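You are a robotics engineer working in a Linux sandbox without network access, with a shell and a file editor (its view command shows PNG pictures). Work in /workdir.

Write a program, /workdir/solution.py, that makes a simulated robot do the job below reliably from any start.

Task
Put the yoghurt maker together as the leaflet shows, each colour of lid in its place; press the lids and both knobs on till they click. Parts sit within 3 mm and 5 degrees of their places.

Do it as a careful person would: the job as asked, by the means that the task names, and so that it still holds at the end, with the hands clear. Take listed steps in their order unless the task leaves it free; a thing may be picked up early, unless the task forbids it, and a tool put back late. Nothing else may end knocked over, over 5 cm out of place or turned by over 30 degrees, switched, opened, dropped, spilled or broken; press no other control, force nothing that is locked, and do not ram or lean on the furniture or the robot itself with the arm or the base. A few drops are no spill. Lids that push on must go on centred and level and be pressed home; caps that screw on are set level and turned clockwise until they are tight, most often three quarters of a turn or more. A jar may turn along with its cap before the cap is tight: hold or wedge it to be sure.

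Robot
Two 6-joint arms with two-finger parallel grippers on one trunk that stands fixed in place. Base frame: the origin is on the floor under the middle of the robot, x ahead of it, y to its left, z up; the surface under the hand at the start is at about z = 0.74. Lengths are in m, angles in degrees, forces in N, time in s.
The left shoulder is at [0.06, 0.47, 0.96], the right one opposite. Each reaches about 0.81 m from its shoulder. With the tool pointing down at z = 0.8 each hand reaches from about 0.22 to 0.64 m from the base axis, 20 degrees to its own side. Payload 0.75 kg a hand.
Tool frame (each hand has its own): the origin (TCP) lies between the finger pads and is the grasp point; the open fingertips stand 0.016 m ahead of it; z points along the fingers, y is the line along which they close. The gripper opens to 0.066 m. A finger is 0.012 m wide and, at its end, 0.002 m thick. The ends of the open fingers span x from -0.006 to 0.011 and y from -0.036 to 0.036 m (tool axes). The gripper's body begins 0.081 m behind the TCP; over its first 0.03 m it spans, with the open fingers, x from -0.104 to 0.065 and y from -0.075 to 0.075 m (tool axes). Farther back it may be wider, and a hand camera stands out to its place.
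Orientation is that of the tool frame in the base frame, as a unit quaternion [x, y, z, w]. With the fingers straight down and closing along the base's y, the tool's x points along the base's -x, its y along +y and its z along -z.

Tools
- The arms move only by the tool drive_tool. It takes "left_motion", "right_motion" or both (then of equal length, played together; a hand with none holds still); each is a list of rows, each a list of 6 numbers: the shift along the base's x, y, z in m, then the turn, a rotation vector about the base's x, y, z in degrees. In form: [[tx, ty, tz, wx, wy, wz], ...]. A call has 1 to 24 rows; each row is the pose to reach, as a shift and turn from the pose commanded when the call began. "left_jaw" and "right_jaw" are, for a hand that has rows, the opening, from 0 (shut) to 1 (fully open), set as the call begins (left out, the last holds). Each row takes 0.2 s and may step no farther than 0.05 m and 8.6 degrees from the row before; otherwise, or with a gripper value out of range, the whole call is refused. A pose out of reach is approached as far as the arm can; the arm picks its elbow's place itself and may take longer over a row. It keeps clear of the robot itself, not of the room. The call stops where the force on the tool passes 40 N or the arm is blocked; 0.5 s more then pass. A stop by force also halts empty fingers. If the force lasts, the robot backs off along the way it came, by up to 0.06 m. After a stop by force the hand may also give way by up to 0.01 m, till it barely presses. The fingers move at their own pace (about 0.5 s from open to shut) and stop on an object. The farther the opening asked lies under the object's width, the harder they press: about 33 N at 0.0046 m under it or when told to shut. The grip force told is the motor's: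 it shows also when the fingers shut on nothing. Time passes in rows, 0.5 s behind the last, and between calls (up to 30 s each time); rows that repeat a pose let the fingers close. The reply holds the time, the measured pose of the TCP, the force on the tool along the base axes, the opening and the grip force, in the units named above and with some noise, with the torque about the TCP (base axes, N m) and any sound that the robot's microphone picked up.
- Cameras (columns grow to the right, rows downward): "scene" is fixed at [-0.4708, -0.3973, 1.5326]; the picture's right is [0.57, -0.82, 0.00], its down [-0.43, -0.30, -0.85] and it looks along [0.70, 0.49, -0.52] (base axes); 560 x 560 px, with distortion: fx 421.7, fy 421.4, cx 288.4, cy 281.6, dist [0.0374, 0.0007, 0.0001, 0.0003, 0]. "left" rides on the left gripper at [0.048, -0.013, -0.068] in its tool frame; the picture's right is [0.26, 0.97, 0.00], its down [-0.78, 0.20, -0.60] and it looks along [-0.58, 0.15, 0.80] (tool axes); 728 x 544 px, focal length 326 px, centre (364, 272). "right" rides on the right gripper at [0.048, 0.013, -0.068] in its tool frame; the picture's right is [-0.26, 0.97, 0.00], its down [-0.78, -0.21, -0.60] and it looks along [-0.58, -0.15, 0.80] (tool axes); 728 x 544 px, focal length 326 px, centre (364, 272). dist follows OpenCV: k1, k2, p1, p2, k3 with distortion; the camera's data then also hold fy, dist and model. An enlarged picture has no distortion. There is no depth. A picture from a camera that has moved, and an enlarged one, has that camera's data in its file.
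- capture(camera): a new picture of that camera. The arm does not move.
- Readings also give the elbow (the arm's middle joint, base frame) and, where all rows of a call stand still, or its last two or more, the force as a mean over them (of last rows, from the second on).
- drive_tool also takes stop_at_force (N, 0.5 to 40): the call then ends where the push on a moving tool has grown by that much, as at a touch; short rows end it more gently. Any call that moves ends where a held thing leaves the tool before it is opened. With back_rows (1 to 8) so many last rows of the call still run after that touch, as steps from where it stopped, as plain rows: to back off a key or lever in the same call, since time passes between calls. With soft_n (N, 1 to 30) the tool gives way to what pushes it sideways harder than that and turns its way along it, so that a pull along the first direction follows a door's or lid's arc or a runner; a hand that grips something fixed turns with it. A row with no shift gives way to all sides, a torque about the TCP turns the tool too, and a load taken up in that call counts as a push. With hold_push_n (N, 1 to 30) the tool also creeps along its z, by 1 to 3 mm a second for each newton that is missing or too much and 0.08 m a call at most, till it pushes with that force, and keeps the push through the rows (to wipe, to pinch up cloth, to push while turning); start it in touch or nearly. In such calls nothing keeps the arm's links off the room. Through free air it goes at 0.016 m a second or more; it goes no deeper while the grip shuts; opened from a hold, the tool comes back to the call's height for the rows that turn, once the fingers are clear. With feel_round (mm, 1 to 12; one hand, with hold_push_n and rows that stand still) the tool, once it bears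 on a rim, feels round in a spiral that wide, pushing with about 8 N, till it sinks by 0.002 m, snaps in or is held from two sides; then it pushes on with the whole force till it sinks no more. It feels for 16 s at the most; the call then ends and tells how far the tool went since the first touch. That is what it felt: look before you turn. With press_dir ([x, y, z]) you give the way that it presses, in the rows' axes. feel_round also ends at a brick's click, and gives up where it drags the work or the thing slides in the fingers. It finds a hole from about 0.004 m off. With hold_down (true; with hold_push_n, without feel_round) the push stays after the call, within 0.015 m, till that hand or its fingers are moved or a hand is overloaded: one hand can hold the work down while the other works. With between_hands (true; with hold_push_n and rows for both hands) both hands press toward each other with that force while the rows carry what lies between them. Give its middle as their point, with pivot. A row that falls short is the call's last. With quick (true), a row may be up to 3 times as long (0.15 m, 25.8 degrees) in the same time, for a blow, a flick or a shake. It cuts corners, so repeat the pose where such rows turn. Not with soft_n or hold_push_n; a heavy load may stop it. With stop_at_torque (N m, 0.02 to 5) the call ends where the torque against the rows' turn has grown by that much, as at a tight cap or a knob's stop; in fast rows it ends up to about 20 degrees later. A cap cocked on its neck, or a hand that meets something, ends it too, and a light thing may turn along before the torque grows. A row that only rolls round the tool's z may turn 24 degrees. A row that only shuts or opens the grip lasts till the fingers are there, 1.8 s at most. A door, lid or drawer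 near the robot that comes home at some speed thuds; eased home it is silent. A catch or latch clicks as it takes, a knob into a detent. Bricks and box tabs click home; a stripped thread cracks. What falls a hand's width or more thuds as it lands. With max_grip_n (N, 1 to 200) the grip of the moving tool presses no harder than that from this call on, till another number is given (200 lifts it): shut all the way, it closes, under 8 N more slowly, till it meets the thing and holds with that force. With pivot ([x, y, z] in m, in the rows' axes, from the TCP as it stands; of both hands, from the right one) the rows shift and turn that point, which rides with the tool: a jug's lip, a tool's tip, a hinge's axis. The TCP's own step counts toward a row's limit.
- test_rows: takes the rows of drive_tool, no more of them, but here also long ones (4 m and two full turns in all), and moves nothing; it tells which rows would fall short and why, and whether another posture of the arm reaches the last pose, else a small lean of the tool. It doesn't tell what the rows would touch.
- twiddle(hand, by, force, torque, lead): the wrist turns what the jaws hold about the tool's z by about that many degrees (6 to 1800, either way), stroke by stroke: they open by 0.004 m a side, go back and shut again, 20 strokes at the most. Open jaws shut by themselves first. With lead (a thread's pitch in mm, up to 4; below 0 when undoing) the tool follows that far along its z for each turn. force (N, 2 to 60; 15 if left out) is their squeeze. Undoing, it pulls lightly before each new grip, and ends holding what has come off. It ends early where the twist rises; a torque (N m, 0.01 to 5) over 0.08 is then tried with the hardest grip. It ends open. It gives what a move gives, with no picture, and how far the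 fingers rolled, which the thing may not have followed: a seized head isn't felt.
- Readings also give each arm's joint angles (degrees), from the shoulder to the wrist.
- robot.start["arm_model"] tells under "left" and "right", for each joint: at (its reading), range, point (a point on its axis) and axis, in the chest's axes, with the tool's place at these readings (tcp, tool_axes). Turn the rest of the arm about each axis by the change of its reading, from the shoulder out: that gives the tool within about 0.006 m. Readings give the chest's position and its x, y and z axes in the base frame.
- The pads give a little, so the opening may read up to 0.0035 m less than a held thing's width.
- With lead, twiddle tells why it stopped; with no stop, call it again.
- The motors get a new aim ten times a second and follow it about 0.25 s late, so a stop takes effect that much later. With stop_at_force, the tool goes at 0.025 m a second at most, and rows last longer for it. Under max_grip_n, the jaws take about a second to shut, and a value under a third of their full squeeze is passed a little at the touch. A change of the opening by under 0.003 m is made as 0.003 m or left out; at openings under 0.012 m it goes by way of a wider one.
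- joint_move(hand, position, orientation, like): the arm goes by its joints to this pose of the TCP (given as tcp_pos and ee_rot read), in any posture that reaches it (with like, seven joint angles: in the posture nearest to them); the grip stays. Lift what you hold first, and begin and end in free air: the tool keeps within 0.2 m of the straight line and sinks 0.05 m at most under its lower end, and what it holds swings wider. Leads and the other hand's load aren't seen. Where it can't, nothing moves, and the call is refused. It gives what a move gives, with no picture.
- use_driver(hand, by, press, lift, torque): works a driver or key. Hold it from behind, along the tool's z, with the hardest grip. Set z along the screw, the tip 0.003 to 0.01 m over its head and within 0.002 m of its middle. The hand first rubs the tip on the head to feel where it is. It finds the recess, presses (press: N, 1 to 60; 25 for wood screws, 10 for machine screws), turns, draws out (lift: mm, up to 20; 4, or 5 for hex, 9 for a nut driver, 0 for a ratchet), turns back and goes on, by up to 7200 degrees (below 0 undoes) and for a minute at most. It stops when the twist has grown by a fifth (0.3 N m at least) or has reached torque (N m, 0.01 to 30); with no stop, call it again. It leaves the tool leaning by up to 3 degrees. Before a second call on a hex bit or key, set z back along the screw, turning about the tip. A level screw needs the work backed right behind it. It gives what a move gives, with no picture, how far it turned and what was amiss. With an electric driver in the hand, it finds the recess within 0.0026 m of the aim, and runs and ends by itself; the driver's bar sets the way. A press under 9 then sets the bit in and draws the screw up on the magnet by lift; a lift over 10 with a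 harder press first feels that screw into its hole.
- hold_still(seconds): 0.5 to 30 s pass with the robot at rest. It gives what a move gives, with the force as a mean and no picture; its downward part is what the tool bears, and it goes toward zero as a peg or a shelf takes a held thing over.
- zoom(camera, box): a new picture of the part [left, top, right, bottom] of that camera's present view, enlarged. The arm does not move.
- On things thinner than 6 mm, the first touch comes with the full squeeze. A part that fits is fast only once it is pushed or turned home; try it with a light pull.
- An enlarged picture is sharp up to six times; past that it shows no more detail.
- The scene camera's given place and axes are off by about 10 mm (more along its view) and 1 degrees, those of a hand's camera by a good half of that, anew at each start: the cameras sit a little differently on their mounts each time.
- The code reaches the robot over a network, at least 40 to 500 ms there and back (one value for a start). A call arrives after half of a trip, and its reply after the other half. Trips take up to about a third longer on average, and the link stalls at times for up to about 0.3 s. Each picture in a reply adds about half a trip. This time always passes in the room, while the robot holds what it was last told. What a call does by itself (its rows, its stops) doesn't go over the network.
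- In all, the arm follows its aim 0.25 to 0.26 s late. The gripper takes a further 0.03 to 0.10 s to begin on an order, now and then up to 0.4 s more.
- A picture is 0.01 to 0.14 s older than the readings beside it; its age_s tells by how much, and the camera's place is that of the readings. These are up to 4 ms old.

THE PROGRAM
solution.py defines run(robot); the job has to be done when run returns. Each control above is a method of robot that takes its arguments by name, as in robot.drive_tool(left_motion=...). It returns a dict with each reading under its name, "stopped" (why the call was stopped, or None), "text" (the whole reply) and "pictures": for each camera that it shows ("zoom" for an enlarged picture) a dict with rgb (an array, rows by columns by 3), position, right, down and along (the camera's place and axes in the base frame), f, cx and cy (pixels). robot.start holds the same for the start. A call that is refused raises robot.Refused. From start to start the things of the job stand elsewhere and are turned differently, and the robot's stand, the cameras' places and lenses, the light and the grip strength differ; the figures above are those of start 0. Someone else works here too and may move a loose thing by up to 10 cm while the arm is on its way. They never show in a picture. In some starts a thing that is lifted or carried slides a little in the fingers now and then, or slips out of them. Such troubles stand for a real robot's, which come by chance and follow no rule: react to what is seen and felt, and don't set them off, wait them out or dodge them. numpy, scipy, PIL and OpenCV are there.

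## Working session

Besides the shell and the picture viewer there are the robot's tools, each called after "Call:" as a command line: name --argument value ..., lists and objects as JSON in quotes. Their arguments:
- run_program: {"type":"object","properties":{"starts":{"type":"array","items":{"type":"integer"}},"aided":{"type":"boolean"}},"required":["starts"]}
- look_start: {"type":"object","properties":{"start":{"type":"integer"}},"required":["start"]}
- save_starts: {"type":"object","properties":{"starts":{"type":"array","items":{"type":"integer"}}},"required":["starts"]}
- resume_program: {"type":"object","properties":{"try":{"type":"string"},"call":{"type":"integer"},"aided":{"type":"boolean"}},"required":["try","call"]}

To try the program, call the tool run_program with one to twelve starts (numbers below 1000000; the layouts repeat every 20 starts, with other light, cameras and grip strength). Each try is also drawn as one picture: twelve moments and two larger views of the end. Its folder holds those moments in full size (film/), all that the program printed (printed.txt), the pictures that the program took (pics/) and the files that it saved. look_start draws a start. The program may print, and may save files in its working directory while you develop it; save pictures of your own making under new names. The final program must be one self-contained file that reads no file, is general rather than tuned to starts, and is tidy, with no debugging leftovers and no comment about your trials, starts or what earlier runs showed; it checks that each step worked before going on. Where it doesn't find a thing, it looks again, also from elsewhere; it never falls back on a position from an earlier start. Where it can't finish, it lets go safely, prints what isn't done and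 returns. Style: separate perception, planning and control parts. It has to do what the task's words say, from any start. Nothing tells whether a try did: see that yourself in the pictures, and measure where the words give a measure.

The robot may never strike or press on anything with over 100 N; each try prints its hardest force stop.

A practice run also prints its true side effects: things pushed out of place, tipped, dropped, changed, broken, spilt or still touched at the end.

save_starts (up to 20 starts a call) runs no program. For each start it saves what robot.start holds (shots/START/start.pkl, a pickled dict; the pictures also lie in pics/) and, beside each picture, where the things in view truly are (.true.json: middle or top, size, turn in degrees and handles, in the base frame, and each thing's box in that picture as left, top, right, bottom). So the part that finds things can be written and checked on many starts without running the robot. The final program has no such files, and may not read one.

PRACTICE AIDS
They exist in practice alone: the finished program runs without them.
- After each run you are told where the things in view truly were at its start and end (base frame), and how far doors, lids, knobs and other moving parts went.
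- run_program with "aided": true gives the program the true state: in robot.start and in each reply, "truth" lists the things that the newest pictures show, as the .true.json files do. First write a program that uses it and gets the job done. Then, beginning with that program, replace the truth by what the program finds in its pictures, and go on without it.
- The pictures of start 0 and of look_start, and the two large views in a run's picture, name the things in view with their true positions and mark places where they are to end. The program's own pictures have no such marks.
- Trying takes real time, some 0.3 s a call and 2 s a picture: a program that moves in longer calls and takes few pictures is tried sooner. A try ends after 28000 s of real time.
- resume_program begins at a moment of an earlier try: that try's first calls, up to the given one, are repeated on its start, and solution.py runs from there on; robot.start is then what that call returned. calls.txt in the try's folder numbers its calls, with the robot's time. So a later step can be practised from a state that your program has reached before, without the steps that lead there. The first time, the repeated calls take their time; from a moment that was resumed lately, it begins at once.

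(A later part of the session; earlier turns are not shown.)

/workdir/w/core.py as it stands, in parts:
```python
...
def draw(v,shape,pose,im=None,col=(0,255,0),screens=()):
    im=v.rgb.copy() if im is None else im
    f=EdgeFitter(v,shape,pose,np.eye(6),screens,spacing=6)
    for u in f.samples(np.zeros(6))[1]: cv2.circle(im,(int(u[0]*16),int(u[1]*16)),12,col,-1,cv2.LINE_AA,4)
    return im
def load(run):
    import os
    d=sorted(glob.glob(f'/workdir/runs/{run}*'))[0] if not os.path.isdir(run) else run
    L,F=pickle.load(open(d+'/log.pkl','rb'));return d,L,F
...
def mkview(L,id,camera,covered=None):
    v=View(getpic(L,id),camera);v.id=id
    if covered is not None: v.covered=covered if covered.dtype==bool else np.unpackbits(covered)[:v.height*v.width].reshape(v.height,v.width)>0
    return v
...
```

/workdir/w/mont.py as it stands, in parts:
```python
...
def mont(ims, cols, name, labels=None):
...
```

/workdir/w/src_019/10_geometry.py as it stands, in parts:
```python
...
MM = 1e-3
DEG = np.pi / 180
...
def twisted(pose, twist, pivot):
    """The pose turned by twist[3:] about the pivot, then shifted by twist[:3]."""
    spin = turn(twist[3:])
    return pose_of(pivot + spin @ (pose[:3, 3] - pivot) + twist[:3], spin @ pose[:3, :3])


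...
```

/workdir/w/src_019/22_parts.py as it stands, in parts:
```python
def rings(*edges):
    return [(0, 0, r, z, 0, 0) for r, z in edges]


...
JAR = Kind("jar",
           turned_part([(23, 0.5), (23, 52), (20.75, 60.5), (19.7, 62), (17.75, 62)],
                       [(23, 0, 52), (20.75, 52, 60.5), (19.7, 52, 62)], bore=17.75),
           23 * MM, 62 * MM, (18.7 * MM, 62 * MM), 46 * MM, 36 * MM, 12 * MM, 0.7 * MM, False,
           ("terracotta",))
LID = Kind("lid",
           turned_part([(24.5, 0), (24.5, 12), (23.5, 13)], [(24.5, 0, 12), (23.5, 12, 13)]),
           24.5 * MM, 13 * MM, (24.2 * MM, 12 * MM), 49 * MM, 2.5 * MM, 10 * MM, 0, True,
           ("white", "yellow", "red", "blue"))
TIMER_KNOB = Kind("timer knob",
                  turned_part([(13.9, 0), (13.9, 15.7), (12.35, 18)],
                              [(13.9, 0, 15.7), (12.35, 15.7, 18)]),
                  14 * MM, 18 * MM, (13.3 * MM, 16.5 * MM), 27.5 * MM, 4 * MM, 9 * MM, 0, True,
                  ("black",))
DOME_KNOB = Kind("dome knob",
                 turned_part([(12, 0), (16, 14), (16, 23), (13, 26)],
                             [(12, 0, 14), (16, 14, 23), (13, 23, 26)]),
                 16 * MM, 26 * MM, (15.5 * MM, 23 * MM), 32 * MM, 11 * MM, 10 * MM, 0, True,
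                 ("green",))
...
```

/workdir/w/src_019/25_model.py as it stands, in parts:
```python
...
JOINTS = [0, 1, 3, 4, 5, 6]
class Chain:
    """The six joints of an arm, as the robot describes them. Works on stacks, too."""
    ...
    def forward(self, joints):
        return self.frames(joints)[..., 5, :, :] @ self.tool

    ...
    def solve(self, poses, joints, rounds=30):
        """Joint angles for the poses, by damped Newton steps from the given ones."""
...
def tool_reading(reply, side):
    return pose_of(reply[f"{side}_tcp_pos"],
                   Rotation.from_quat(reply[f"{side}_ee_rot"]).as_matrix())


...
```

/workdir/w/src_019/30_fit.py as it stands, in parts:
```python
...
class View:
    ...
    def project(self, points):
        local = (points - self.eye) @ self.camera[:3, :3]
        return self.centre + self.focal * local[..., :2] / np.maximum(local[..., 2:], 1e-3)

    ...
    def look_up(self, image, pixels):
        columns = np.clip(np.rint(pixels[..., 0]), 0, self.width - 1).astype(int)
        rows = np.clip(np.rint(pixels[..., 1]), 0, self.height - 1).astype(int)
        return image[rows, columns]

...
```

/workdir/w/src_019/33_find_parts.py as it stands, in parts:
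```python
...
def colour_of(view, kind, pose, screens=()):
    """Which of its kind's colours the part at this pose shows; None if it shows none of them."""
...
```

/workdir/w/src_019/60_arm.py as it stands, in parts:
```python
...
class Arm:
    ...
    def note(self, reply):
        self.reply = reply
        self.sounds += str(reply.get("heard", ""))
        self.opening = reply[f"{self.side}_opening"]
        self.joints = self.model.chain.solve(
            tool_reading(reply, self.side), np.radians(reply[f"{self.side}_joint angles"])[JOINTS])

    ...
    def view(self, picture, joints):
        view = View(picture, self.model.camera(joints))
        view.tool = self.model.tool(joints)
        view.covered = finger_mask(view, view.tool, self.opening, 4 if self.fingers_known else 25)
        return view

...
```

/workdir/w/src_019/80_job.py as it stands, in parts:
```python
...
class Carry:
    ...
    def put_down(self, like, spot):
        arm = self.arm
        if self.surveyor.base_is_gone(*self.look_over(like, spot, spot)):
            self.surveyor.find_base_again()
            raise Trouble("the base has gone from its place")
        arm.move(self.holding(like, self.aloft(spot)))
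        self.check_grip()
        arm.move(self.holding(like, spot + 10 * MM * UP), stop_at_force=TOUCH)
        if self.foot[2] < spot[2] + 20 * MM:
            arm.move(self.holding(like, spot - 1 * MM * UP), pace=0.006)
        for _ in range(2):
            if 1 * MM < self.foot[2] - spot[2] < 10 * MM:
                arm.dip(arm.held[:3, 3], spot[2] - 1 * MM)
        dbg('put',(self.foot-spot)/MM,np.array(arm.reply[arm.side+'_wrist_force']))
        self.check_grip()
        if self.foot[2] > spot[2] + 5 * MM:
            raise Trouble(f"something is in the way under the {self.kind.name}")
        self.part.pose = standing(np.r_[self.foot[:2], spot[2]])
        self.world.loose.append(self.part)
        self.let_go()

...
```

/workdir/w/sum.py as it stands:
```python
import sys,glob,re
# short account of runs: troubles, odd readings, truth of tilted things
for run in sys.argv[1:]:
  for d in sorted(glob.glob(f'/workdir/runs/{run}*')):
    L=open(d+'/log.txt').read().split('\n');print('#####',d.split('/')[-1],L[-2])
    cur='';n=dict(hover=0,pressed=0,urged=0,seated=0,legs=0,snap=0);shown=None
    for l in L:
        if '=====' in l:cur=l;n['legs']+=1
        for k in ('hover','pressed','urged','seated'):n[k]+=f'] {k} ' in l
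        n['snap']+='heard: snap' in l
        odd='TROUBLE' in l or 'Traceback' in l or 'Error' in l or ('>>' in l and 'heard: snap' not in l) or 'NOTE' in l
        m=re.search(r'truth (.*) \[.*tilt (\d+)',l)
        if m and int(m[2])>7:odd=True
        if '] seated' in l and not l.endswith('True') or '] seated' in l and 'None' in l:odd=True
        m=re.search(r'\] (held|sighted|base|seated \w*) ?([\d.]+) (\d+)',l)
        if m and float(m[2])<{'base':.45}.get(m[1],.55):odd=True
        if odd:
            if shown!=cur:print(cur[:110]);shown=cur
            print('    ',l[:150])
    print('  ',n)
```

```bash
cd /workdir && python3 w/sum.py 019_start14 019_start15 019_start16 019_start17 019_start18 019_start19 | cut -c1-170
```

```text
##### 019_start14 [ 696 1218.9] real 1533.96 cpu 114.71 MB 577
[ 195  351.2] ===== jar 1 terracotta right tilt 4.00 from [ 585.48 -265.64  744.63] spot [0.35 0.02 0.74]
     [ 198  359.8] sighted 0.17 56 [ -8.9  -11.81   0.1 ] 744.73 None
     [ 200  361.9] TROUBLE the jar has gone from its place
[ 602 1066.3] ===== lid of jar 4 yellow left tilt 0.00 from [347.98  19.98 740.32] spot None
     [ 626 1103.0] seated snap 0.59 119 [-0.45  0.51  2.03] 1.37 yellow False
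[ 662 1166.5] ===== dome knob green left tilt 4.00 from [346.39  19.53 740.  ] spot None
     [ 684 1201.7] NOTE centring [-1.86  1.27 -0.05]
   {'hover': 17, 'pressed': 17, 'urged': 3, 'seated': 20, 'legs': 32, 'snap': 9}
##### 019_start15 [ 781 1634.8] real 1937.97 cpu 268.24 MB 540
[ 100  218.8] ===== timer knob black right tilt 4.00 from [ 274.19 -149.34  745.47] spot None
     [ 122  284.3] seated snap 1.00 15 [-0.23  0.16 -0.13] 0.29 None True
[ 201  445.8] ===== jar 6 terracotta right tilt 4.00 from [ 415.06 -218.95  745.48] spot None
     [ 205  453.8] TROUBLE the jar has gone from its place
[ 270  583.6] ===== jar 6 terracotta right tilt 4.00 from [ 415.31 -218.8   745.14] spot None
     [ 275  611.5] TROUBLE the jar has gone from its place
[ 359  793.1] ===== jar 5 terracotta right tilt 4.00 from [ 484.9  -218.24  745.43] spot None
     [ 361  798.1] sighted 0.11 33 [-5.66 -2.76 -4.32] 741.11 None
     [ 363  801.3] TROUBLE the jar has gone from its place
[ 428  932.5] ===== jar 5 terracotta right tilt 4.00 from [ 462.58 -152.2   745.95] spot None
     [ 433  960.6] TROUBLE the jar has gone from its place
[ 558 1222.6] ===== jar 4 terracotta right tilt 12.00 from [ 485.2  -288.36  745.42] spot None
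     [ 582 1266.7] seated  0.85 222 [ 0.55 -0.04 -0.39] 0.71 None True
   {'hover': 17, 'pressed': 17, 'urged': 3, 'seated': 20, 'legs': 23, 'snap': 9}
##### 019_start16 [ 624 1081.9] real 1383.74 cpu 96.32 MB 561
[ 124  232.3] ===== jar 2 terracotta left tilt 12.00 from [303.22 -46.7  740.  ] spot None
     [ 160  293.1]       truth stoneware jar [521.  72. 875.] tilt 8 yaw -145.00
     [ 161  294.9]       truth stoneware jar [463.  91. 884.] tilt 8 yaw -145.00
     [ 169  310.6] TROUBLE the jar has turned in the fingers
[ 586 1019.0] ===== dome knob green right tilt 24.00 from [ 467.76 -149.62  744.73] spot None
     [ 606 1054.8] NOTE centring [-1.51  0.99 -0.07]
   {'hover': 21, 'pressed': 19, 'urged': 6, 'seated': 19, 'legs': 22, 'snap': 9}
##### 019_start17 [ 704 1296.7] real 1685.82 cpu 111.19 MB 574
[  58  117.8] ===== timer knob black left tilt 4.00 from [335.42  -0.34 745.86] spot None
     [  80  162.0] seated snap 0.78 31 [-0.4   0.22 -0.17] 0.49 None True
[ 406  764.1] ===== lid of jar 2 yellow left tilt 20.00 from [404.76 -71.33 745.62] spot None
     [ 408  769.0] sighted 0.08 18 [ 1.62  3.21 -1.81] 743.81 white
     [ 410  772.3] TROUBLE the lid has gone from its place
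[ 472  884.3] ===== lid of jar 1 white left tilt 0.00 from [329.34   8.67 745.41] spot None
     [ 491  914.4]    >> drive_tool ['stopped in row 2 (left hand): the force on the tool passed its limit at 40 N (the readings are from after the stop); 
     [ 503  929.8] TROUBLE something keeps the fingers from the lid
[ 570 1044.9] ===== lid of jar 5 blue left tilt 0.00 from [325.72  10.01 745.76] spot None
     [ 590 1081.7] seated snap 0.53 118 [-0.16  0.05  0.3 ] 1.27 blue True
[ 624 1146.1] ===== lid of jar 4 yellow left tilt 4.00 from [336.29   0.49 743.93] spot None
     [ 644 1182.5] seated snap 0.49 96 [ 0.64 -0.45  0.52] 1.32 yellow True
   {'hover': 17, 'pressed': 17, 'urged': 2, 'seated': 20, 'legs': 30, 'snap': 9}
##### 019_start18 [ 492  865.8] real 1143.66 cpu 85.17 MB 621
[ 459  810.6] ===== dome knob green right tilt 24.00 from [ 468.04 -152.41  745.09] spot None
     [ 479  845.1] NOTE centring [-0.92 -2.05 -0.05]
   {'hover': 17, 'pressed': 17, 'urged': 6, 'seated': 19, 'legs': 21, 'snap': 9}
##### 019_start19 [ 516  843.6] real 1118.14 cpu 90.51 MB 565
   {'hover': 17, 'pressed': 17, 'urged': 2, 'seated': 18, 'legs': 24, 'snap': 9}
```

View /workdir/runs/019_start13/film.png

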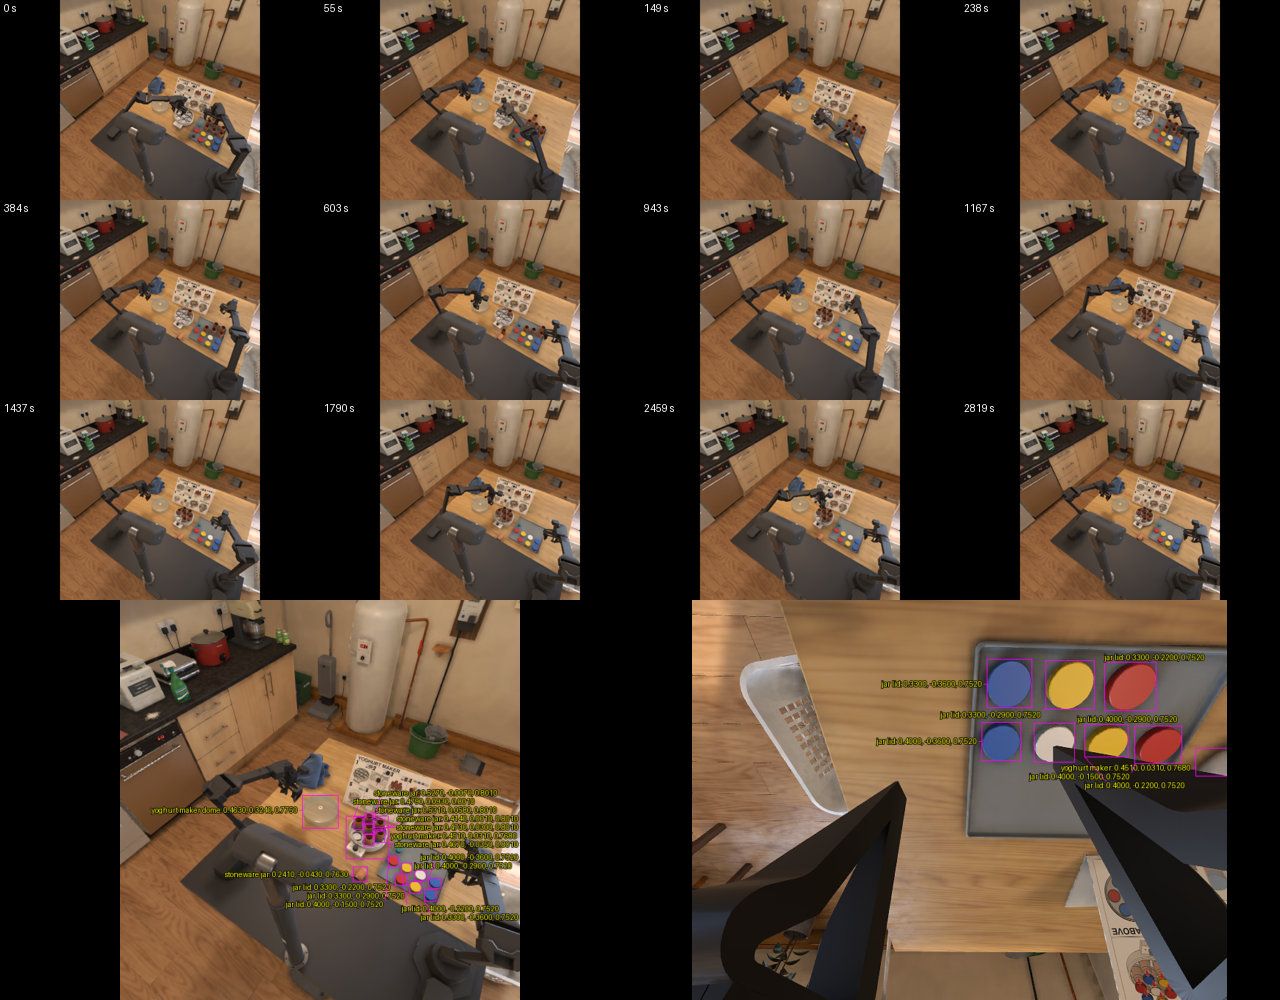

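```bash
cd /workdir && awk -F'[][]' '{split($2,a," "); if ((a[1]>=156&&a[1]<=168)||(a[1]>=248&&a[1]<=304)) print}' runs/019_start13/log.txt | cut -c1-190
```

```text
[ 156  263.2] ===== jar 2 terracotta left tilt 16.00 from [303.96 -49.69 740.  ] spot None
[ 159  271.8] sighted 0.89 286 [-0.62  0.36 -0.21] 739.79 terracotta
[ 159  271.8] mind 0.92 430
[ 160  273.7] above [-1.03 -1.8   0.19]
[ 161  275.8] down [-0.9   1.54 -1.83]
[ 163  277.6] settled [-0.01 -0.17 -0.38]
[ 164  279.0] gripped 45.00 32.00
[ 165  281.2]       truth stoneware jar [246. -39. 763.] tilt 90 yaw -97.00
[ 165  281.2]    >> drive_tool ['stopped in row 6 (left hand): the held thing left the tool; the commanded pose is now the measured one']
[ 166  282.2] TROUBLE the jar has slipped from the fingers
[ 168  284.6] base 0.84 1230 [ 0.3   0.03 -0.08 -0.04  0.    0.08]
[ 248  436.6]       truth stoneware jar [242. -43. 763.] tilt 90 yaw -96.00
[ 248  436.6] ===== jar 2 terracotta left tilt 16.00 from [303.18 -49.63 739.79] spot None
[ 251  445.1] sighted 0.88 287 [-0.31  0.36 -0.01] 739.78 terracotta
[ 251  445.1] mind 0.91 400
[ 252  447.0] above [-1.14  2.7   1.2 ]
[ 254  450.0] down [-0.43  1.61  0.46]
[ 255  450.8] settled [ 0.15 -0.23  0.81]
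[ 256  452.3] gripped 45.00 32.00
[ 259  456.7] held 0.80 239 [-0.19 -0.3  -0.29  0.27  0.06 -0.  ] 45.00
[ 259  456.7] base 0.88 686 [ 0.02  0.07 -0.02 -0.   -0.02 -0.04]
[ 264  462.7] hover [ 0.79 -1.02 13.94]
[ 270  467.4] aimed [-0.9   0.08  9.14] 0.32
[ 271  468.4] dipped [-0.67  0.52  9.15] 0.20 [ 7.6 -6.8  0.9]
[ 272  471.4]       truth stoneware jar [529.  60. 808.] tilt 6 yaw -129.00
[ 272  471.4] urged [-4.05  3.47  7.22] 1.01 [-8.6  6.6 -2.4]
[ 273  474.8]       truth stoneware jar [529.  60. 803.] tilt 7 yaw -129.00
[ 273  474.8] pressed 4 [-2.81  2.79  2.13] 0.65 [ 7.9 -6.4 -1.8] 45.00
[ 274  477.8] pressed 8 [-3.71  3.32  3.46] 0.07 [ 1.7 -2.3  0.4] 45.00
[ 275  479.1]       truth stoneware jar [527.  61. 880.] tilt 8 yaw -129.00
[ 276  480.7]       truth stoneware jar [465.  80. 887.] tilt 9 yaw -125.00
[ 277  480.7] held 0.59 178 [-5.84  0.09  2.23  0.24 -6.18  0.  ] 45.00
[ 277  480.7] base 0.87 721 [-0.17  0.05  0.02 -0.02 -0.02 -0.  ]
[ 280  485.6] hover [-2.34  0.06 15.08]
[ 287  491.1]       truth stoneware jar [527.  61. 808.] tilt 10 yaw -119.00
[ 290  493.5] aimed [-2.33  1.36  2.59] 1.62
[ 291  494.5] dipped [-0.82  0.53  6.38] 1.62 [-8.4  8.2 -2.9]
[ 292  497.7] pressed 4 [-0.06 -0.25  7.04] 0.58 [-14.2  11.2   3. ] 44.00
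[ 293  501.1] pressed 8 [ 0.55 -0.67  7.02] 0.54 [ 4.1 -3.2  8.9] 44.00
[ 294  502.5]       truth stoneware jar [531.  56. 880.] tilt 9 yaw -119.00
[ 295  504.1]       truth stoneware jar [474.  70. 875.] tilt 7 yaw -118.00
[ 296  504.1] held 0.85 249 [-3.91  0.35 -0.51 -0.97 -7.45 -0.  ] 44.00
[ 296  504.1] base 0.91 788 [ 0.42 -0.33  0.01 -0.01 -0.02 -0.16]
[ 297  505.6]       truth stoneware jar [474.  71. 883.] tilt 7 yaw -118.00
[ 299  508.0] held 0.84 245 [ 0.12  0.04 -0.04 -0.05  0.1  -0.  ] 44.00
[ 299  508.0] mind 0.88 819
[ 301  514.7]       truth stoneware jar [310. -51. 785.] tilt 1 yaw -141.00
[ 302  516.1] put [-0.49  1.19  0.13] [-5.6 11.6  7.4]
[ 304  518.7] TROUBLE the jar has turned in the fingers
```

```bash
cd /workdir && cat src/25_model.py src/20_shapes.py src/10_geometry.py src/00_head.py
```

```text
# ---------------------------------------------------------------------------
# An arm's kinematics, and how the true arm differs from its readings.
# ---------------------------------------------------------------------------

JOINTS = [0, 1, 3, 4, 5, 6]


class Chain:
    """The six joints of an arm, as the robot describes them. Works on stacks, too."""

    def __init__(self, start, side):
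        model = start["arm_model"][side]
        chest = pose_of(start["chest position"], np.transpose(start["chest axes"]))
        self.rest = np.radians(model["at"])[JOINTS]
        self.limits = np.radians(model["range"])[JOINTS]
        self.points = carry(chest, model["point"])[JOINTS]
        self.axes = unit(np.array(model["axis"])[JOINTS] @ chest[:3, :3].T)
        self.tool = pose_of(carry(chest, model["tcp"]),
                            turn(turn_vector(chest[:3, :3] @ np.transpose(model["tool_axes"]))))
        self.screws = np.zeros((6, 4, 4))
        self.screws[:, :3, :3] = np.cross(np.eye(3), self.axes[:, None])
        self.screws[:, :3, 3] = np.cross(self.points, self.axes)
        self.shoulder = self.points[1]
        self.wrist = carry(inverse(self.tool), self.points[4])

    def frames(self, joints):
        angles = (joints - self.rest)[..., None, None]
        steps = (np.eye(4) + np.sin(angles) * self.screws
                 + (1 - np.cos(angles)) * (self.screws @ self.screws))
        for k in range(1, 6):
            steps[..., k, :, :] = steps[..., k - 1, :, :] @ steps[..., k, :, :]
        return steps

    def forward(self, joints):
        return self.frames(joints)[..., 5, :, :] @ self.tool

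    def effects(self, joints):
        """The tool's pose, and the twist that each joint gives it."""
        frames = self.frames(joints)
        tool = frames[..., 5, :, :] @ self.tool
        axes = (frames[..., :3, :3] @ self.axes[..., None])[..., 0]
        points = (frames[..., :3, :3] @ self.points[..., None])[..., 0] + frames[..., :3, 3]
        return tool, np.concatenate([np.cross(axes, tool[..., None, :3, 3] - points), axes], -1)

    def solve(self, poses, joints, rounds=30):
        """Joint angles for the poses, by damped Newton steps from the given ones."""
        joints = np.broadcast_to(joints, poses.shape[:-2] + (6,))
        for _ in range(rounds):
            tool, effects = self.effects(joints)
            step = np.linalg.solve(effects @ np.swapaxes(effects, -1, -2) + 1e-5 * np.eye(6),
                                   effects @ difference(poses, tool)[..., None])[..., 0]
            largest = np.abs(step).max(-1, keepdims=True)
            joints = joints + step * 0.3 / np.maximum(largest, 0.3)
            if largest.max() < 1e-6:
                break
        return joints


class ArmModel:
    """True poses of the tool and its camera for the joint angles that the motors read."""

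    # Likely sizes of the errors: joint zeros, the camera's shift and turn, the arm's shift.
    LIKELY = np.r_[np.array([2, 1.5, 1.5, 4, 3, 3]) * DEG, np.array([4, 4, 10]) * MM,
                   [0.6 * DEG] * 3, [1 * MM] * 3]
    REACH = (0.21, 0.588)
    WRIST_BEND = 14 * DEG

    def __init__(self, start, side):
        self.chain = Chain(start, side)
        self.mount = inverse(tool_reading(start, side)) @ camera_reading(start["pictures"][side])
        self.errors = np.zeros(len(self.LIKELY))

    def lens(self):
        """The camera's pose in the tool's frame."""
        return self.mount @ pose_of(self.errors[6:9], turn(self.errors[9:12]))

    def tool(self, joints):
        return shifted(self.chain.forward(joints + self.errors[:6]), self.errors[12:])

    def camera(self, joints):
        return self.tool(joints) @ self.lens()

    def joints_for(self, poses, near):
        zeros = self.errors[:6]
        return self.chain.solve(shifted(poses, -self.errors[12:]), near + zeros) - zeros

    def levers(self, joints, point):
        """How each joint moves a point that is given in the tool's frame."""
        tool, effects = self.chain.effects(joints + self.errors[:6])
        return effects[:, :3] + np.cross(effects[:, 3:], tool[:3, :3] @ point)

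    def heading_to(self, point):
        return bearing(point - self.chain.shoulder)

    def stretch(self, poses):
        """Distance of the wrist from the shoulder."""
        wrists = poses[..., :3, :3] @ self.chain.wrist + poses[..., :3, 3]
        return np.linalg.norm(wrists - self.chain.shoulder, axis=-1)

    def reaches(self, poses):
        """Which of a stack of poses the arm takes with ease, its wrist bent downward."""
        chain, stretch = self.chain, self.stretch(poses)
        good = (stretch > self.REACH[0]) & (stretch < self.REACH[1])
        if good.any():
            seed = np.radians([0, 20, 90, 0, 60, 0])
            seed[0] = wrapped(self.heading_to(poses[good, :3, 3].mean(0))
                              - self.heading_to(chain.forward(seed)[:3, 3]))
            joints = self.joints_for(poses[good], seed)
            room = np.minimum(joints - chain.limits[:, 0], chain.limits[:, 1] - joints).min(1)
            miss = np.abs(difference(poses[good], self.tool(joints))).max(1)
            good[good] = ((miss < 1e-3) & (room > 8 * DEG) & (joints[:, 4] > self.WRIST_BEND)
                          & (np.abs(joints[:, 3]) < 65 * DEG))
        return good


def tool_reading(reply, side):
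    return pose_of(reply[f"{side}_tcp_pos"],
                   Rotation.from_quat(reply[f"{side}_ee_rot"]).as_matrix())


def camera_reading(picture):
    axes = np.column_stack([picture["right"], picture["down"], picture["along"]])
    return pose_of(picture["position"], turn(turn_vector(axes)))


def tool_rotation(heading, tilt):
    """Fingers down and closing level, tipped outward along the heading; the camera is inward."""
    return turn(heading * UP) @ turn([0, np.pi - tilt, 0])


# ---------------------------------------------------------------------------
# The things of the job, as solids of revolution with their foot at z = 0.
# ---------------------------------------------------------------------------


class Shape:
    """What a thing shows to a camera and what it hides.

    rings:  x, y, r, z, near, far: a round edge; near and far are the signs of the change in
            lightness going outward across it, on the camera's side and beyond (0: either).
    sides:  x, y, r, z0, z1: a cylinder, seen as two straight outlines.
    solids: x, y, inner r, outer r, z0, z1: a tube that hides what is behind it.
    lines:  x0, y0, z0, x1, y1, z1: a straight edge.
    """

    def __init__(self, rings=(), sides=(), solids=(), lines=(), scale=MM):
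        self.rings = np.reshape(rings, (-1, 6)) * ([scale] * 4 + [1, 1])
        self.sides = np.reshape(sides, (-1, 5)) * scale
        self.solids = np.reshape(solids, (-1, 6)) * scale
        self.lines = np.reshape(lines, (-1, 6)) * scale

    def at(self, offset):
        x, y, z = offset
        return Shape(self.rings + [x, y, 0, z, 0, 0], self.sides + [x, y, 0, z, z],
                     self.solids + [x, y, 0, 0, z, z], self.lines + [x, y, z] * 2, scale=1)

    def __add__(self, other):
        return Shape(*(np.vstack([getattr(self, name), getattr(other, name)])
                       for name in ("rings", "sides", "solids", "lines")), scale=1)

    def blank(self):
        """The same solid without edges."""
        return Shape(solids=self.solids, scale=1)

    def edge_points(self, eye, step):
        """Points on the edges, `step` radians apart as seen from the eye, with the edge's
        direction, the direction outward across it and the expected sign."""
        found = []

        def add(points, along, outward, sign):
            sight = unit(points - eye)
            swept = np.cumsum(np.r_[0.5 * step, np.linalg.norm(np.diff(sight, axis=0), axis=1)])
            keep = np.flatnonzero(np.diff(np.floor(swept / step)) > 0)
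            found.append([np.broadcast_to(v, points.shape)[keep] for v in (points, along, outward)]
                         + [np.broadcast_to(sign, len(points))[keep]])

        def count(size, place):
            return int(np.clip(3 * size / (step * length(place - eye)), 8, 2000))

        for x, y, r, z, near, far in self.rings:
            centre = np.array([x, y, z])
            angle = np.linspace(0, 2 * np.pi, count(2 * np.pi * r, centre))
            outward = np.c_[np.cos(angle), np.sin(angle), 0 * angle]
            facing = outward @ (eye - centre) > r
            add(centre + r * outward, np.cross(UP, outward), outward, np.where(facing, near, far))
        for x, y, r, z0, z1 in self.sides:
            toward = eye[:2] - [x, y]
            if length(toward) > 1.05 * r:
                heights = np.linspace(z0, z1, count(z1 - z0, np.array([x, y, z0])))
                for hand in (-1, 1):
                    outward = level(bearing(toward) + hand * np.arccos(r / length(toward)))
                    add([x, y, 0] + r * outward + np.outer(heights, UP), UP, outward, 0)
        for start, end in self.lines.reshape(-1, 2, 3):
            along = unit(end - start)
            add(np.linspace(start, end, count(length(end - start), start)), along,
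                unit(np.cross(along, start - eye)), 0)
        return [np.concatenate(column) for column in zip(*found)]

    def hides(self, eye, points, margin=-0.2 * MM):
        """Which points lie behind the solids, grown by the margin."""
        ray = points - eye
        run = ray[:, 0] ** 2 + ray[:, 1] ** 2 + 1e-12
        rise = np.where(np.abs(ray[:, 2]) < 1e-9, 1e-9, ray[:, 2])
        hidden = np.zeros(len(points), bool)
        for x, y, inner, outer, z0, z1 in self.solids:
            offset = eye[:2] - [x, y]
            slope = ray[:, :2] @ offset
            ends = np.clip((np.array([[z0 - margin], [z1 + margin]]) - eye[2]) / rise, 0, 1)
            first, last = ends.min(0), ends.max(0)
            stops = np.array([np.clip(-slope / run, first, last), first, last])
            square = run * stops ** 2 + 2 * slope * stops + offset @ offset
            hidden |= ((last > first) & (square[0] < (outer + margin) ** 2)
                       & (square.max(0) > max(inner - margin, 0) ** 2 * (inner > 0)))
        return hidden


# ---------------------------------------------------------------------------
# Geometry. A pose is a 4 x 4 matrix; lengths are in m, angles in radians.
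# ---------------------------------------------------------------------------

MM = 1e-3
DEG = np.pi / 180
UP = np.array([0.0, 0.0, 1.0])
CIRCLE = np.array([(np.cos(angle), np.sin(angle), 0) for angle in np.arange(0, 360, 15) * DEG])


def turn(vector):
    """Rotation matrix (or matrices) of a rotation vector."""
    return Rotation.from_rotvec(vector).as_matrix()


def turn_vector(matrix):
    return Rotation.from_matrix(matrix).as_rotvec()


def pose_of(position=(0, 0, 0), rotation=None):
    pose = np.eye(4)
    pose[:3, 3] = position
    if rotation is not None:
        pose[:3, :3] = rotation
    return pose


def inverse(pose):
    return pose_of(-pose[:3, :3].T @ pose[:3, 3], pose[:3, :3].T)


def carry(pose, points):
    """Points of the pose's frame, in the outer frame."""
    return np.asarray(points, float) @ pose[:3, :3].T + pose[:3, 3]


def shifted(pose, shift):
    moved = pose.copy()
    moved[..., :3, 3] += shift
    return moved


def twisted(pose, twist, pivot):
    """The pose turned by twist[3:] about the pivot, then shifted by twist[:3]."""
    spin = turn(twist[3:])
    return pose_of(pivot + spin @ (pose[:3, 3] - pivot) + twist[:3], spin @ pose[:3, :3])


def difference(goal, pose):
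    """Shift and turn that lead from a pose to the goal; also for stacks of poses."""
    spin = goal[..., :3, :3] @ np.swapaxes(pose[..., :3, :3], -1, -2)
    return np.concatenate([(goal - pose)[..., :3, 3], turn_vector(spin)], axis=-1)


def between(start, goal, share):
    return twisted(start, share * difference(goal, start), start[:3, 3])


def standing(position, yaw=0.0):
    return pose_of(position, turn(yaw * UP))


def unit(vectors):
    return vectors / np.maximum(np.linalg.norm(vectors, axis=-1, keepdims=True), 1e-12)


def flat(vector):
    return np.asarray(vector) * [1, 1, 0]


def length(vector):
    return float(np.linalg.norm(vector))


def level(angle):
    """Horizontal unit vector with this bearing."""
    return np.array([np.cos(angle), np.sin(angle), 0.0])


def bearing(vector):
    return float(np.arctan2(vector[1], vector[0]))


def wrapped(angle):
    return (angle + np.pi) % (2 * np.pi) - np.pi


def aligning(start, end):
    """Rotation vector of the shortest turn from one unit vector to another."""
    axis = np.cross(start, end)
    return unit(axis) * np.arctan2(length(axis), start @ end)


def tilt_of(pose):
    return length(aligning(pose[:3, 2], UP))


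"""Assembles the yoghurt maker."""

from collections import Counter
from contextlib import suppress
from dataclasses import dataclass
from functools import lru_cache
from itertools import islice, product

import cv2
import numpy as np
from scipy.optimize import least_squares
from scipy.spatial.transform import Rotation
```

```bash
cd /workdir && awk -F'[][]' '{split($2,a," "); if ((a[1]>=124&&a[1]<=169)) print}' runs/019_start16/log.txt | cut -c1-150 | grep -v "base 0\|mind"; echo; awk -F'[][]' '{split($2,a," "); if ((a[1]>=472&&a[1]<=503)) print}' runs/019_start17/log.txt | cut -c1-330; echo; grep -h -B3 "TROUBLE" runs/019_start15/log.txt | cut -c1-150
```

```text
[ 124  232.3] ===== jar 2 terracotta left tilt 12.00 from [303.22 -46.7  740.  ] spot None
[ 127  241.3] sighted 0.85 276 [-0.61  1.53 -1.31] 738.69 terracotta
[ 128  243.7] above [ 0.16 -0.67  4.05]
[ 129  245.8] down [-0.04 -1.48  3.37]
[ 133  250.5] settled [-0.91 -0.33  1.19]
[ 134  252.2] gripped 44.50 27.70
[ 137  256.9] held 0.82 236 [-0.54  0.38 -0.65 -0.2   0.41 -0.  ] 44.50
[ 142  264.5] hover [ 0.9  -0.52 13.39]
[ 143  265.4] aimed [ 0.29  0.02 10.91] 0.08
[ 144  266.6] dipped [-1.22  0.59 10.43] 0.45 [ 2.1 -0.6  1. ]
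[ 145  269.9] urged [-1.86  0.52 10.57] 0.64 [-8.7  9.  -1. ]
[ 148  273.4] held 0.80 228 [-0.35 -0.06  0.07  0.09 -0.5   0.  ] 44.50
[ 150  277.8] hover [-0.08 -0.67 15.83]
[ 156  283.9] aimed [-0.79  0.9   8.11] 0.16
[ 157  285.1]       truth stoneware jar [522.  71. 804.] tilt 7 yaw -143.00
[ 157  285.1] dipped [-2.92  3.65  3.44] 0.66 [ 7.  -6.6  0.9]
[ 158  288.4] pressed 4 [-2.68  3.27  2.51] 0.07 [ 4.2 -3.3  1.2] 44.20
[ 159  291.6] pressed 8 [-2.37  2.65  2.21] 0.29 [-0.6 -0.3 -0.2] 44.20
[ 160  293.1]       truth stoneware jar [521.  72. 875.] tilt 8 yaw -145.00
[ 161  294.9]       truth stoneware jar [463.  91. 884.] tilt 8 yaw -145.00
[ 162  294.9] held 0.82 240 [-5.82 -0.54  0.63  0.79 -8.07 -0.  ] 43.90
[ 164  298.5] held 0.79 227 [ 3.06  0.2   5.84 -0.39  3.58  0.  ] 43.90
[ 166  306.3]       truth stoneware jar [304. -48. 782.] tilt 1 yaw -170.00
[ 167  307.9] put [-2.2  -1.78  0.58] [ 0.1 -3.6  6.6]
[ 169  310.6] TROUBLE the jar has turned in the fingers

[ 472  884.3] ===== lid of jar 1 white left tilt 0.00 from [329.34   8.67 745.41] spot None
[ 475  893.4] sighted 0.69 157 [-5.6   3.96  0.22] 745.63 white
[ 475  893.4] mind 0.92 11
[ 476  895.9] above [-1.49 -2.28 -1.02]
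[ 478  898.5] down [-0.43  0.28 -5.95]
[ 483  904.4] settled [-1.05  2.13 -5.73]
[ 484  905.5] above [-0.99  2.03 10.57]
[ 486  908.3] down [ 1.41 -2.63 -5.94]
[ 487  909.3]       truth jar lid [320.   8. 752.] tilt 0 yaw -162.00
[ 491  914.4]    >> drive_tool ['stopped in row 2 (left hand): the force on the tool passed its limit at 40 N (the readings are from after the stop); the commanded pose is now the measured one']
[ 491  914.4] settled [-0.62  3.45 -5.7 ]
[ 492  915.7] above [-1.8   2.1  -4.07]
[ 493  917.7] down [-2.19  0.48 -6.24]
[ 501  926.8] settled [-1.64  3.29 -5.75]
[ 503  929.8] TROUBLE something keeps the fingers from the lid

[ 201  445.8] seated  0.89 301 [ 0.65 -0.07 -0.46] 0.28 terracotta True
[ 201  445.8] ===== jar 6 terracotta right tilt 4.00 from [ 415.06 -218.95  745.48] spot None
[ 203  450.6] sighted 0.88 265 [-0.57  0.65  0.31] 745.79 None
[ 205  453.8] TROUBLE the jar has gone from its place
--
[ 270  583.6] part lid yellow [ 274.94 -289.52  746.38] 0.63
[ 270  583.6] ===== jar 6 terracotta right tilt 4.00 from [ 415.31 -218.8   745.14] spot None
[ 273  608.4] sighted 0.88 272 [-0.58  0.53  0.83] 745.97 None
[ 275  611.5] TROUBLE the jar has gone from its place
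--
[ 360  798.1]       truth stoneware jar [ 472. -165.  777.] tilt 0 yaw 180.00
[ 361  798.1]       truth stoneware jar [ 468. -154.  777.] tilt 0 yaw 180.00
[ 361  798.1] sighted 0.11 33 [-5.66 -2.76 -4.32] 741.11 None
[ 363  801.3] TROUBLE the jar has gone from its place
--
[ 428  932.5] part lid yellow [ 274.89 -289.42  746.18] 0.64
[ 428  932.5] ===== jar 5 terracotta right tilt 4.00 from [ 462.58 -152.2   745.95] spot None
[ 431  957.5] sighted 0.88 282 [-0.19 -0.01  0.3 ] 746.25 None
[ 433  960.6] TROUBLE the jar has gone from its place
```

```bash
cd /workdir && cat > w/j1.py <<'E'
from core import *
import sys
run,side,a,b=sys.argv[1],sys.argv[2],int(sys.argv[3]),int(sys.argv[4])
d,L,F=load(run)
ch=Chain(L[0]['r'],side);prev=None
for i in range(a,b+1):
    r=L[i]['r']
    if L[i]['name']!='drive_tool':continue
    q=ch.solve(tool_reading(r,side),np.radians(r[side+'_joint angles'])[JOINTS])
    rows=np.array(L[i]['k'][side+'_motion'])
    cmd=None
    if prev is not None:
        tw=rows[-1]*np.repeat([1,DEG],3);p=ch.forward(prev);cmd=ch.solve(twisted(p,tw,p[:3,3]),prev)-prev
        print(i,len(rows),'cmd',cmd/DEG,'did',(q-prev)/DEG,'tcp',(ch.forward(q)-ch.forward(prev))[:3,3]/MM,np.array(r[side+'_wrist_force']))
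    else:print(q/DEG)
    prev=q
E
python3 w/j1.py 019_start16 left 138 159; python3 w/j1.py 019_start13 left 260 274;  awk -F'[][]' '{split($2,a," "); if ((a[1]>=406&&a[1]<=472)) print}' runs/019_start17/log.txt | cut -c1-130 | grep "=====\|truth\|put\|sighted\|part "
```

```text
[42.04 52.   48.74 -2.27 65.71  1.06]
139 2 cmd [-0.24  1.6  -0.99 -0.41  0.06 -0.27] did [ 0.    1.39 -0.07 -0.2   0.01 -0.34] tcp [ -1.5   2.2 -14.4] [-11.3   9.3   0. ]
140 1 cmd [-0.06  0.14 -0.78 -0.06 -0.01  0.29] did [-0.05  0.5  -0.85 -0.03  0.23 -0.05] tcp [ 1.8 -0.8 -0.6] [-15.1  13.2  -0.1]
141 1 cmd [-0.01 -1.41  0.21 -0.04 -0.47  0.11] did [ 0.01  0.15 -0.4  -0.44 -0.09  0.35] tcp [ 2.2 -0.2  0.9] [-5.1  4.4 -3.4]
142 1 cmd [-0.01 -0.46  0.95  0.4  -0.13 -0.4 ] did [ 0.05 -0.21  0.49  0.17 -0.47  0.01] tcp [-0.8 -0.7 -0.3] [ 10.8 -10.4  -3.5]
143 1 cmd [ 0.25  0.7  -0.5   0.06  0.25  0.19] did [-0.06 -0.01  0.5   0.17 -0.42 -0.1 ] tcp [-0.5  0.6 -2.5] [ 14.5 -13.8  -3.5]
144 2 cmd [-0.06  1.19  0.27 -0.09 -0.1  -0.09] did [ 0.05  0.04 -0.04 -0.    0.37  0.19] tcp [-1.2  0.4 -0.5] [ 2.1 -0.6  1. ]
145 12 cmd [ 0.05 -0.54  0.12 -0.   -0.08  0.19] did [-0.04  0.07 -0.18  0.22  0.28 -0.12] tcp [-0.4 -0.   0.1] [-8.7  9.  -1. ]
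146 4 cmd [-0.04 -4.16 -8.   -0.02 11.02  0.21] did [ 0.03 -2.57 -8.42 -0.09 11.43 -0.05] tcp [-0.4  1.  69.1] [-0.1  1.  -6.5]
147 5 cmd [  2.65 -16.09  31.18  -0.46 -14.98   2.42] did [  2.36 -16.85  30.27  -0.62 -14.72   2.  ] tcp [-57.3  22.5   4.2] [11.2 -9.4 -0.8]
149 7 cmd [ -2.59  20.39 -24.62   0.66   6.    -2.51] did [ -2.56  18.86 -24.11   0.66   5.89  -1.85] tcp [ 60.7 -23.4 -55.9] [ 2.3 -2.1  1.7]
150 2 cmd [ 0.26  0.76  0.74 -0.41 -1.39 -0.28] did [ 0.23  0.73  0.92 -0.21 -1.46 -0.16] tcp [ -1.6  -1.1 -12.1] [ 3.2 -2.7  2.1]
151 1 cmd [-0.2  -0.68 -0.32 -0.14 -0.24  0.2 ] did [ 0.03  0.1   0.22  0.02 -0.56 -0.07] tcp [ 0.3 -0.8 -1.9] [ 1.5 -1.6 -2.1]
152 1 cmd [ 0.03  0.13  0.17 -0.23  0.23 -0.06] did [-0.02 -0.09  0.36 -0.5  -0.2   0.03] tcp [ 0.7  1.8 -0.9] [ 2.5 -2.  -1.1]
153 1 cmd [-0.03 -0.07  0.33  0.47  0.09  0.01] did [-0.01 -0.05  0.14  0.62  0.79  0.04] tcp [-3.6  0.8 -0.9] [-8.4  7.9 -0.6]
154 1 cmd [-0.01 -0.06  0.14 -0.38 -0.82  0.05] did [-0.01  0.03  0.16 -0.06 -1.29 -0.15] tcp [ 2.8 -2.3 -0.3] [ 7.7 -6.8 -0.7]
155 1 cmd [-0.    0.05  0.14 -0.19  0.32 -0.14] did [-0.01  0.05  0.32 -0.29 -0.14 -0.02] tcp [-0.1  1.5 -2.3] [ 11.6 -10.9  -0.9]
156 1 cmd [-0.01  0.08  0.28  0.44  0.18 -0.03] did [ 0.03 -0.1   0.45  0.02 -0.23  0.19] tcp [-1.   0.4 -1.4] [ 5.2 -5.1 -1.1]
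157 2 cmd [ 0.03  0.79  0.29 -0.2  -0.14  0.19] did [-0.07  0.06  0.72  0.01 -0.16 -0.16] tcp [-1.7  2.4 -4.7] [ 7.  -6.6  0.9]
158 13 cmd [-0.14 -1.06  2.26  0.22 -2.14 -0.29] did [-0.02 -0.6   1.44  0.09 -1.5   0.11] tcp [-0.2  0.  -0.9] [ 4.2 -3.3  1.2]
159 12 cmd [ 0.02  0.12 -0.24 -0.04 -0.2   0.15] did [ 0.01 -0.1   0.3   0.05 -0.46 -0.25] tcp [ 0.1 -0.5 -0.3] [-0.6 -0.3 -0.2]
[41.24 51.61 49.07  0.59 61.92  2.39]
261 2 cmd [ 0.26  1.55 -0.98 -0.28 -0.74  0.07] did [ 0.12  1.91 -0.6  -0.47 -0.41  0.32] tcp [  0.2   0.  -16.8] [-12.7  11.8   0.8]
262 1 cmd [-0.31 -1.37  0.64  0.39  0.17 -0.41] did [ 0.03 -0.06  0.18  0.16 -0.06 -0.03] tcp [-0.9 -0.3 -0.4] [ 12.9 -11.8  -2.5]
263 1 cmd [-0.19 -0.4  -0.26  0.02  0.13 -0.27] did [-0.01 -0.06 -0.07  0.51  0.47 -0.66] tcp [-1.8 -0.3  0.6] [ 3.6 -3.  -5. ]
264 1 cmd [-0.08 -0.32  0.03 -0.47 -0.43  0.41] did [-0.14  0.02 -0.07 -0.23 -0.59 -0.1 ] tcp [3.2 0.2 0.8] [ 6.2 -5.8 -4.2]
265 1 cmd [ 0.19  0.78  0.13 -0.07  0.44 -0.18] did [-0.01  0.07  0.17 -0.32  0.01  0.14] tcp [-0.   1.4 -1.8] [ 13.1 -11.4  -2.2]
266 1 cmd [-0.01  0.09  0.14  0.43  0.03  0.12] did [-0.05  0.07 -0.1   0.17  0.08  0.  ] tcp [-0.   0.  -0.3] [ 11.4 -10.4  -1.5]
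267 1 cmd [-0.05  0.08 -0.1   0.23  0.09 -0.  ] did [ 0.03 -0.17  0.49 -0.03 -0.32  0.15] tcp [-0.7  0.3 -0.8] [ 13.1 -11.1  -2. ]
268 1 cmd [ 0.03 -0.16  0.47  0.18 -0.48  0.14] did [-0.02  0.04 -0.1   0.51  0.01 -0.06] tcp [-0.6 -1.2  0.2] [ 11.  -10.4  -1.9]
269 1 cmd [-0.02  0.04 -0.1  -0.34 -0.02 -0.05] did [ 0.01 -0.04  0.46  0.   -0.43  0.  ] tcp [-0.5  0.3 -2. ] [ 15.3 -12.9  -3.1]
270 1 cmd [ 0.01 -0.01  0.42 -0.31 -0.06  0.02] did [ 0.01 -0.17  0.39 -0.21 -0.4   0.05] tcp [ 0.3  0.4 -0.1] [ 13.2 -12.1  -2.1]
271 2 cmd [ 0.01  0.8   0.25  0.21 -0.14  0.04] did [ 0.03 -0.11  0.23 -0.24 -0.19  0.49] tcp [ 0.1  0.4 -0. ] [ 7.6 -6.8  0.9]
272 12 cmd [ 0.03 -0.53  0.38 -0.2  -0.45  0.21] did [-0.01  0.    0.2   0.04  0.79 -0.09] tcp [-2.7  2.3 -2. ] [-8.6  6.6 -2.4]
273 14 cmd [ 0.09 -0.58  2.74 -0.25 -3.01  0.11] did [ 0.08 -1.08  3.4  -0.33 -3.95  0.12] tcp [ 0.   0.2 -5. ] [ 7.9 -6.4 -1.8]
274 12 cmd [-0.04  0.36 -0.81  0.04  0.83 -0.15] did [ 0.02  0.31 -0.98  0.01  1.31 -0.05] tcp [-0.5  0.1  1.3] [ 1.7 -2.3  0.4]
[ 406  764.1] ===== lid of jar 2 yellow left tilt 20.00 from [404.76 -71.33 745.62] spot None
[ 407  769.0]       truth jar lid [346.   6. 752.] tilt 0 yaw -176.00
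[ 408  769.0] sighted 0.08 18 [ 1.62  3.21 -1.81] 743.81 white
[ 433  808.1] part dome knob green [472.69   0.1  745.17] 0.82
[ 433  808.1] part dome clear [469.73 430.48 739.53] 0.76
[ 433  808.1] part lid blue [ 400.61 -208.9   747.49] 0.75
[ 433  808.1] part lid white [ 401.66 -138.33  746.99] 0.72
[ 433  808.1] part lid yellow [351.2    5.62 746.08] 0.71
[ 433  808.1] part lid red [330.62 -68.13 744.96] 0.69
[ 433  808.1] part lid yellow [ 329.69 -138.43  745.47] 0.65
[ 433  808.1] ===== lid of jar 2 yellow left tilt 0.00 from [351.2    5.62 746.08] spot None
[ 436  820.2] sighted 0.67 152 [-0.24 -0.   -0.48] 745.61 yellow
[ 458  853.7] ===== lid of jar 1 white right tilt 0.00 from [ 401.66 -138.33  746.99] spot [0.33 0.01 0.75]
[ 461  862.5] sighted 0.87 194 [-0.39 -0.62  0.23] 747.23 white
[ 470  881.2] put [ 0.32 -0.58  0.78] [ -6.4 -13.1   5.8]
[ 471  882.4]       truth jar lid [319.  13. 752.] tilt 0 yaw -163.00
[ 472  884.3] ===== lid of jar 1 white left tilt 0.00 from [329.34   8.67 745.41] spot None
```

```bash
cd /workdir && cat > w/c1.py <<'E'
from core import *
import sys,collections
# tints of well-fitted parts, by kind and run
kinds={len(k.shape.rings)*1000+int(k.shape.rings[:,2].sum()*1e4):k for k in (JAR,LID,TIMER_KNOB,DOME_KNOB)}
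ims=[]
for d in sorted(sum((glob.glob(f'/workdir/runs/{r}*') for r in sys.argv[1:]),[])):
    try:_,L,F=load(d)
    except Exception:continue
    res=collections.defaultdict(list);masks={};v=None
    for f in F:
        if f['covered'] is not None:masks[f['id']]=f['covered']
        R=f['shape']['rings'];k=kinds.get(len(R)*1000+int(R[:,2].sum()*1e4))
        if k is None or f['fit']['support']<.7 or f['fit']['matched']<(100 if k in(JAR,LID) else 30) or not f['screens'] or f['n']>900:continue
        if v is None or v.id!=f['id']:v=mkview(L,f['id'],f['camera'],masks[f['id']])
        got=[]
        _t=tint_at
        def tint_at(view,p,_t=_t):
            t=_t(view,p);got.append((t,np.median(view.look_up(view.lab,view.project(p))[:,0])));return t
        c=colour_of(v,k,f['fit']['pose']);tint_at=_t
        if got:
            res[(k.name,c)].append(np.r_[got[0][0],got[0][1]])
            if c is None and len(ims)<6:ims.append(draw(v,k.shape,f['fit']['pose']))
    print(d.split('/')[-1],' | '.join(f"{k[1] or k[0]+'?'} {len(x)} {np.min(x,0)[0]:.2f}..{np.max(x,0)[0]:.2f},{np.min(x,0)[1]:.2f}..{np.max(x,0)[1]:.2f} L{np.median(x,0)[2]:.0f}" for k,x in sorted(res.items(),key=str)))
    del L,F
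mont(ims,3,'w/a.png')
E
rm -f w/a.png; python3 w/c1.py 018 019
```

```text
018_start1 
018_start11 
018_start12 
018_start5 
018_start6 
018_start7 
018_start8 
018_start9 
019_start13 
019_start14 
019_start15 
019_start16 
019_start17 
019_start18 
019_start19 Traceback (most recent call last):
  File "/workdir/w/c1.py", line 25, in <module>
    mont(ims,3,'w/a.png')
    ~~~~^^^^^^^^^^^^^^^^^
  File "/workdir/w/mont.py", line 4, in mont
    w=max(i.shape[1] for i in ims); h=max(i.shape[0] for i in ims)
ValueError: max() iterable argument is empty
```

View /workdir/w/a.png

```text
The path /workdir/w/a.png does not exist. Please provide a valid path.
```

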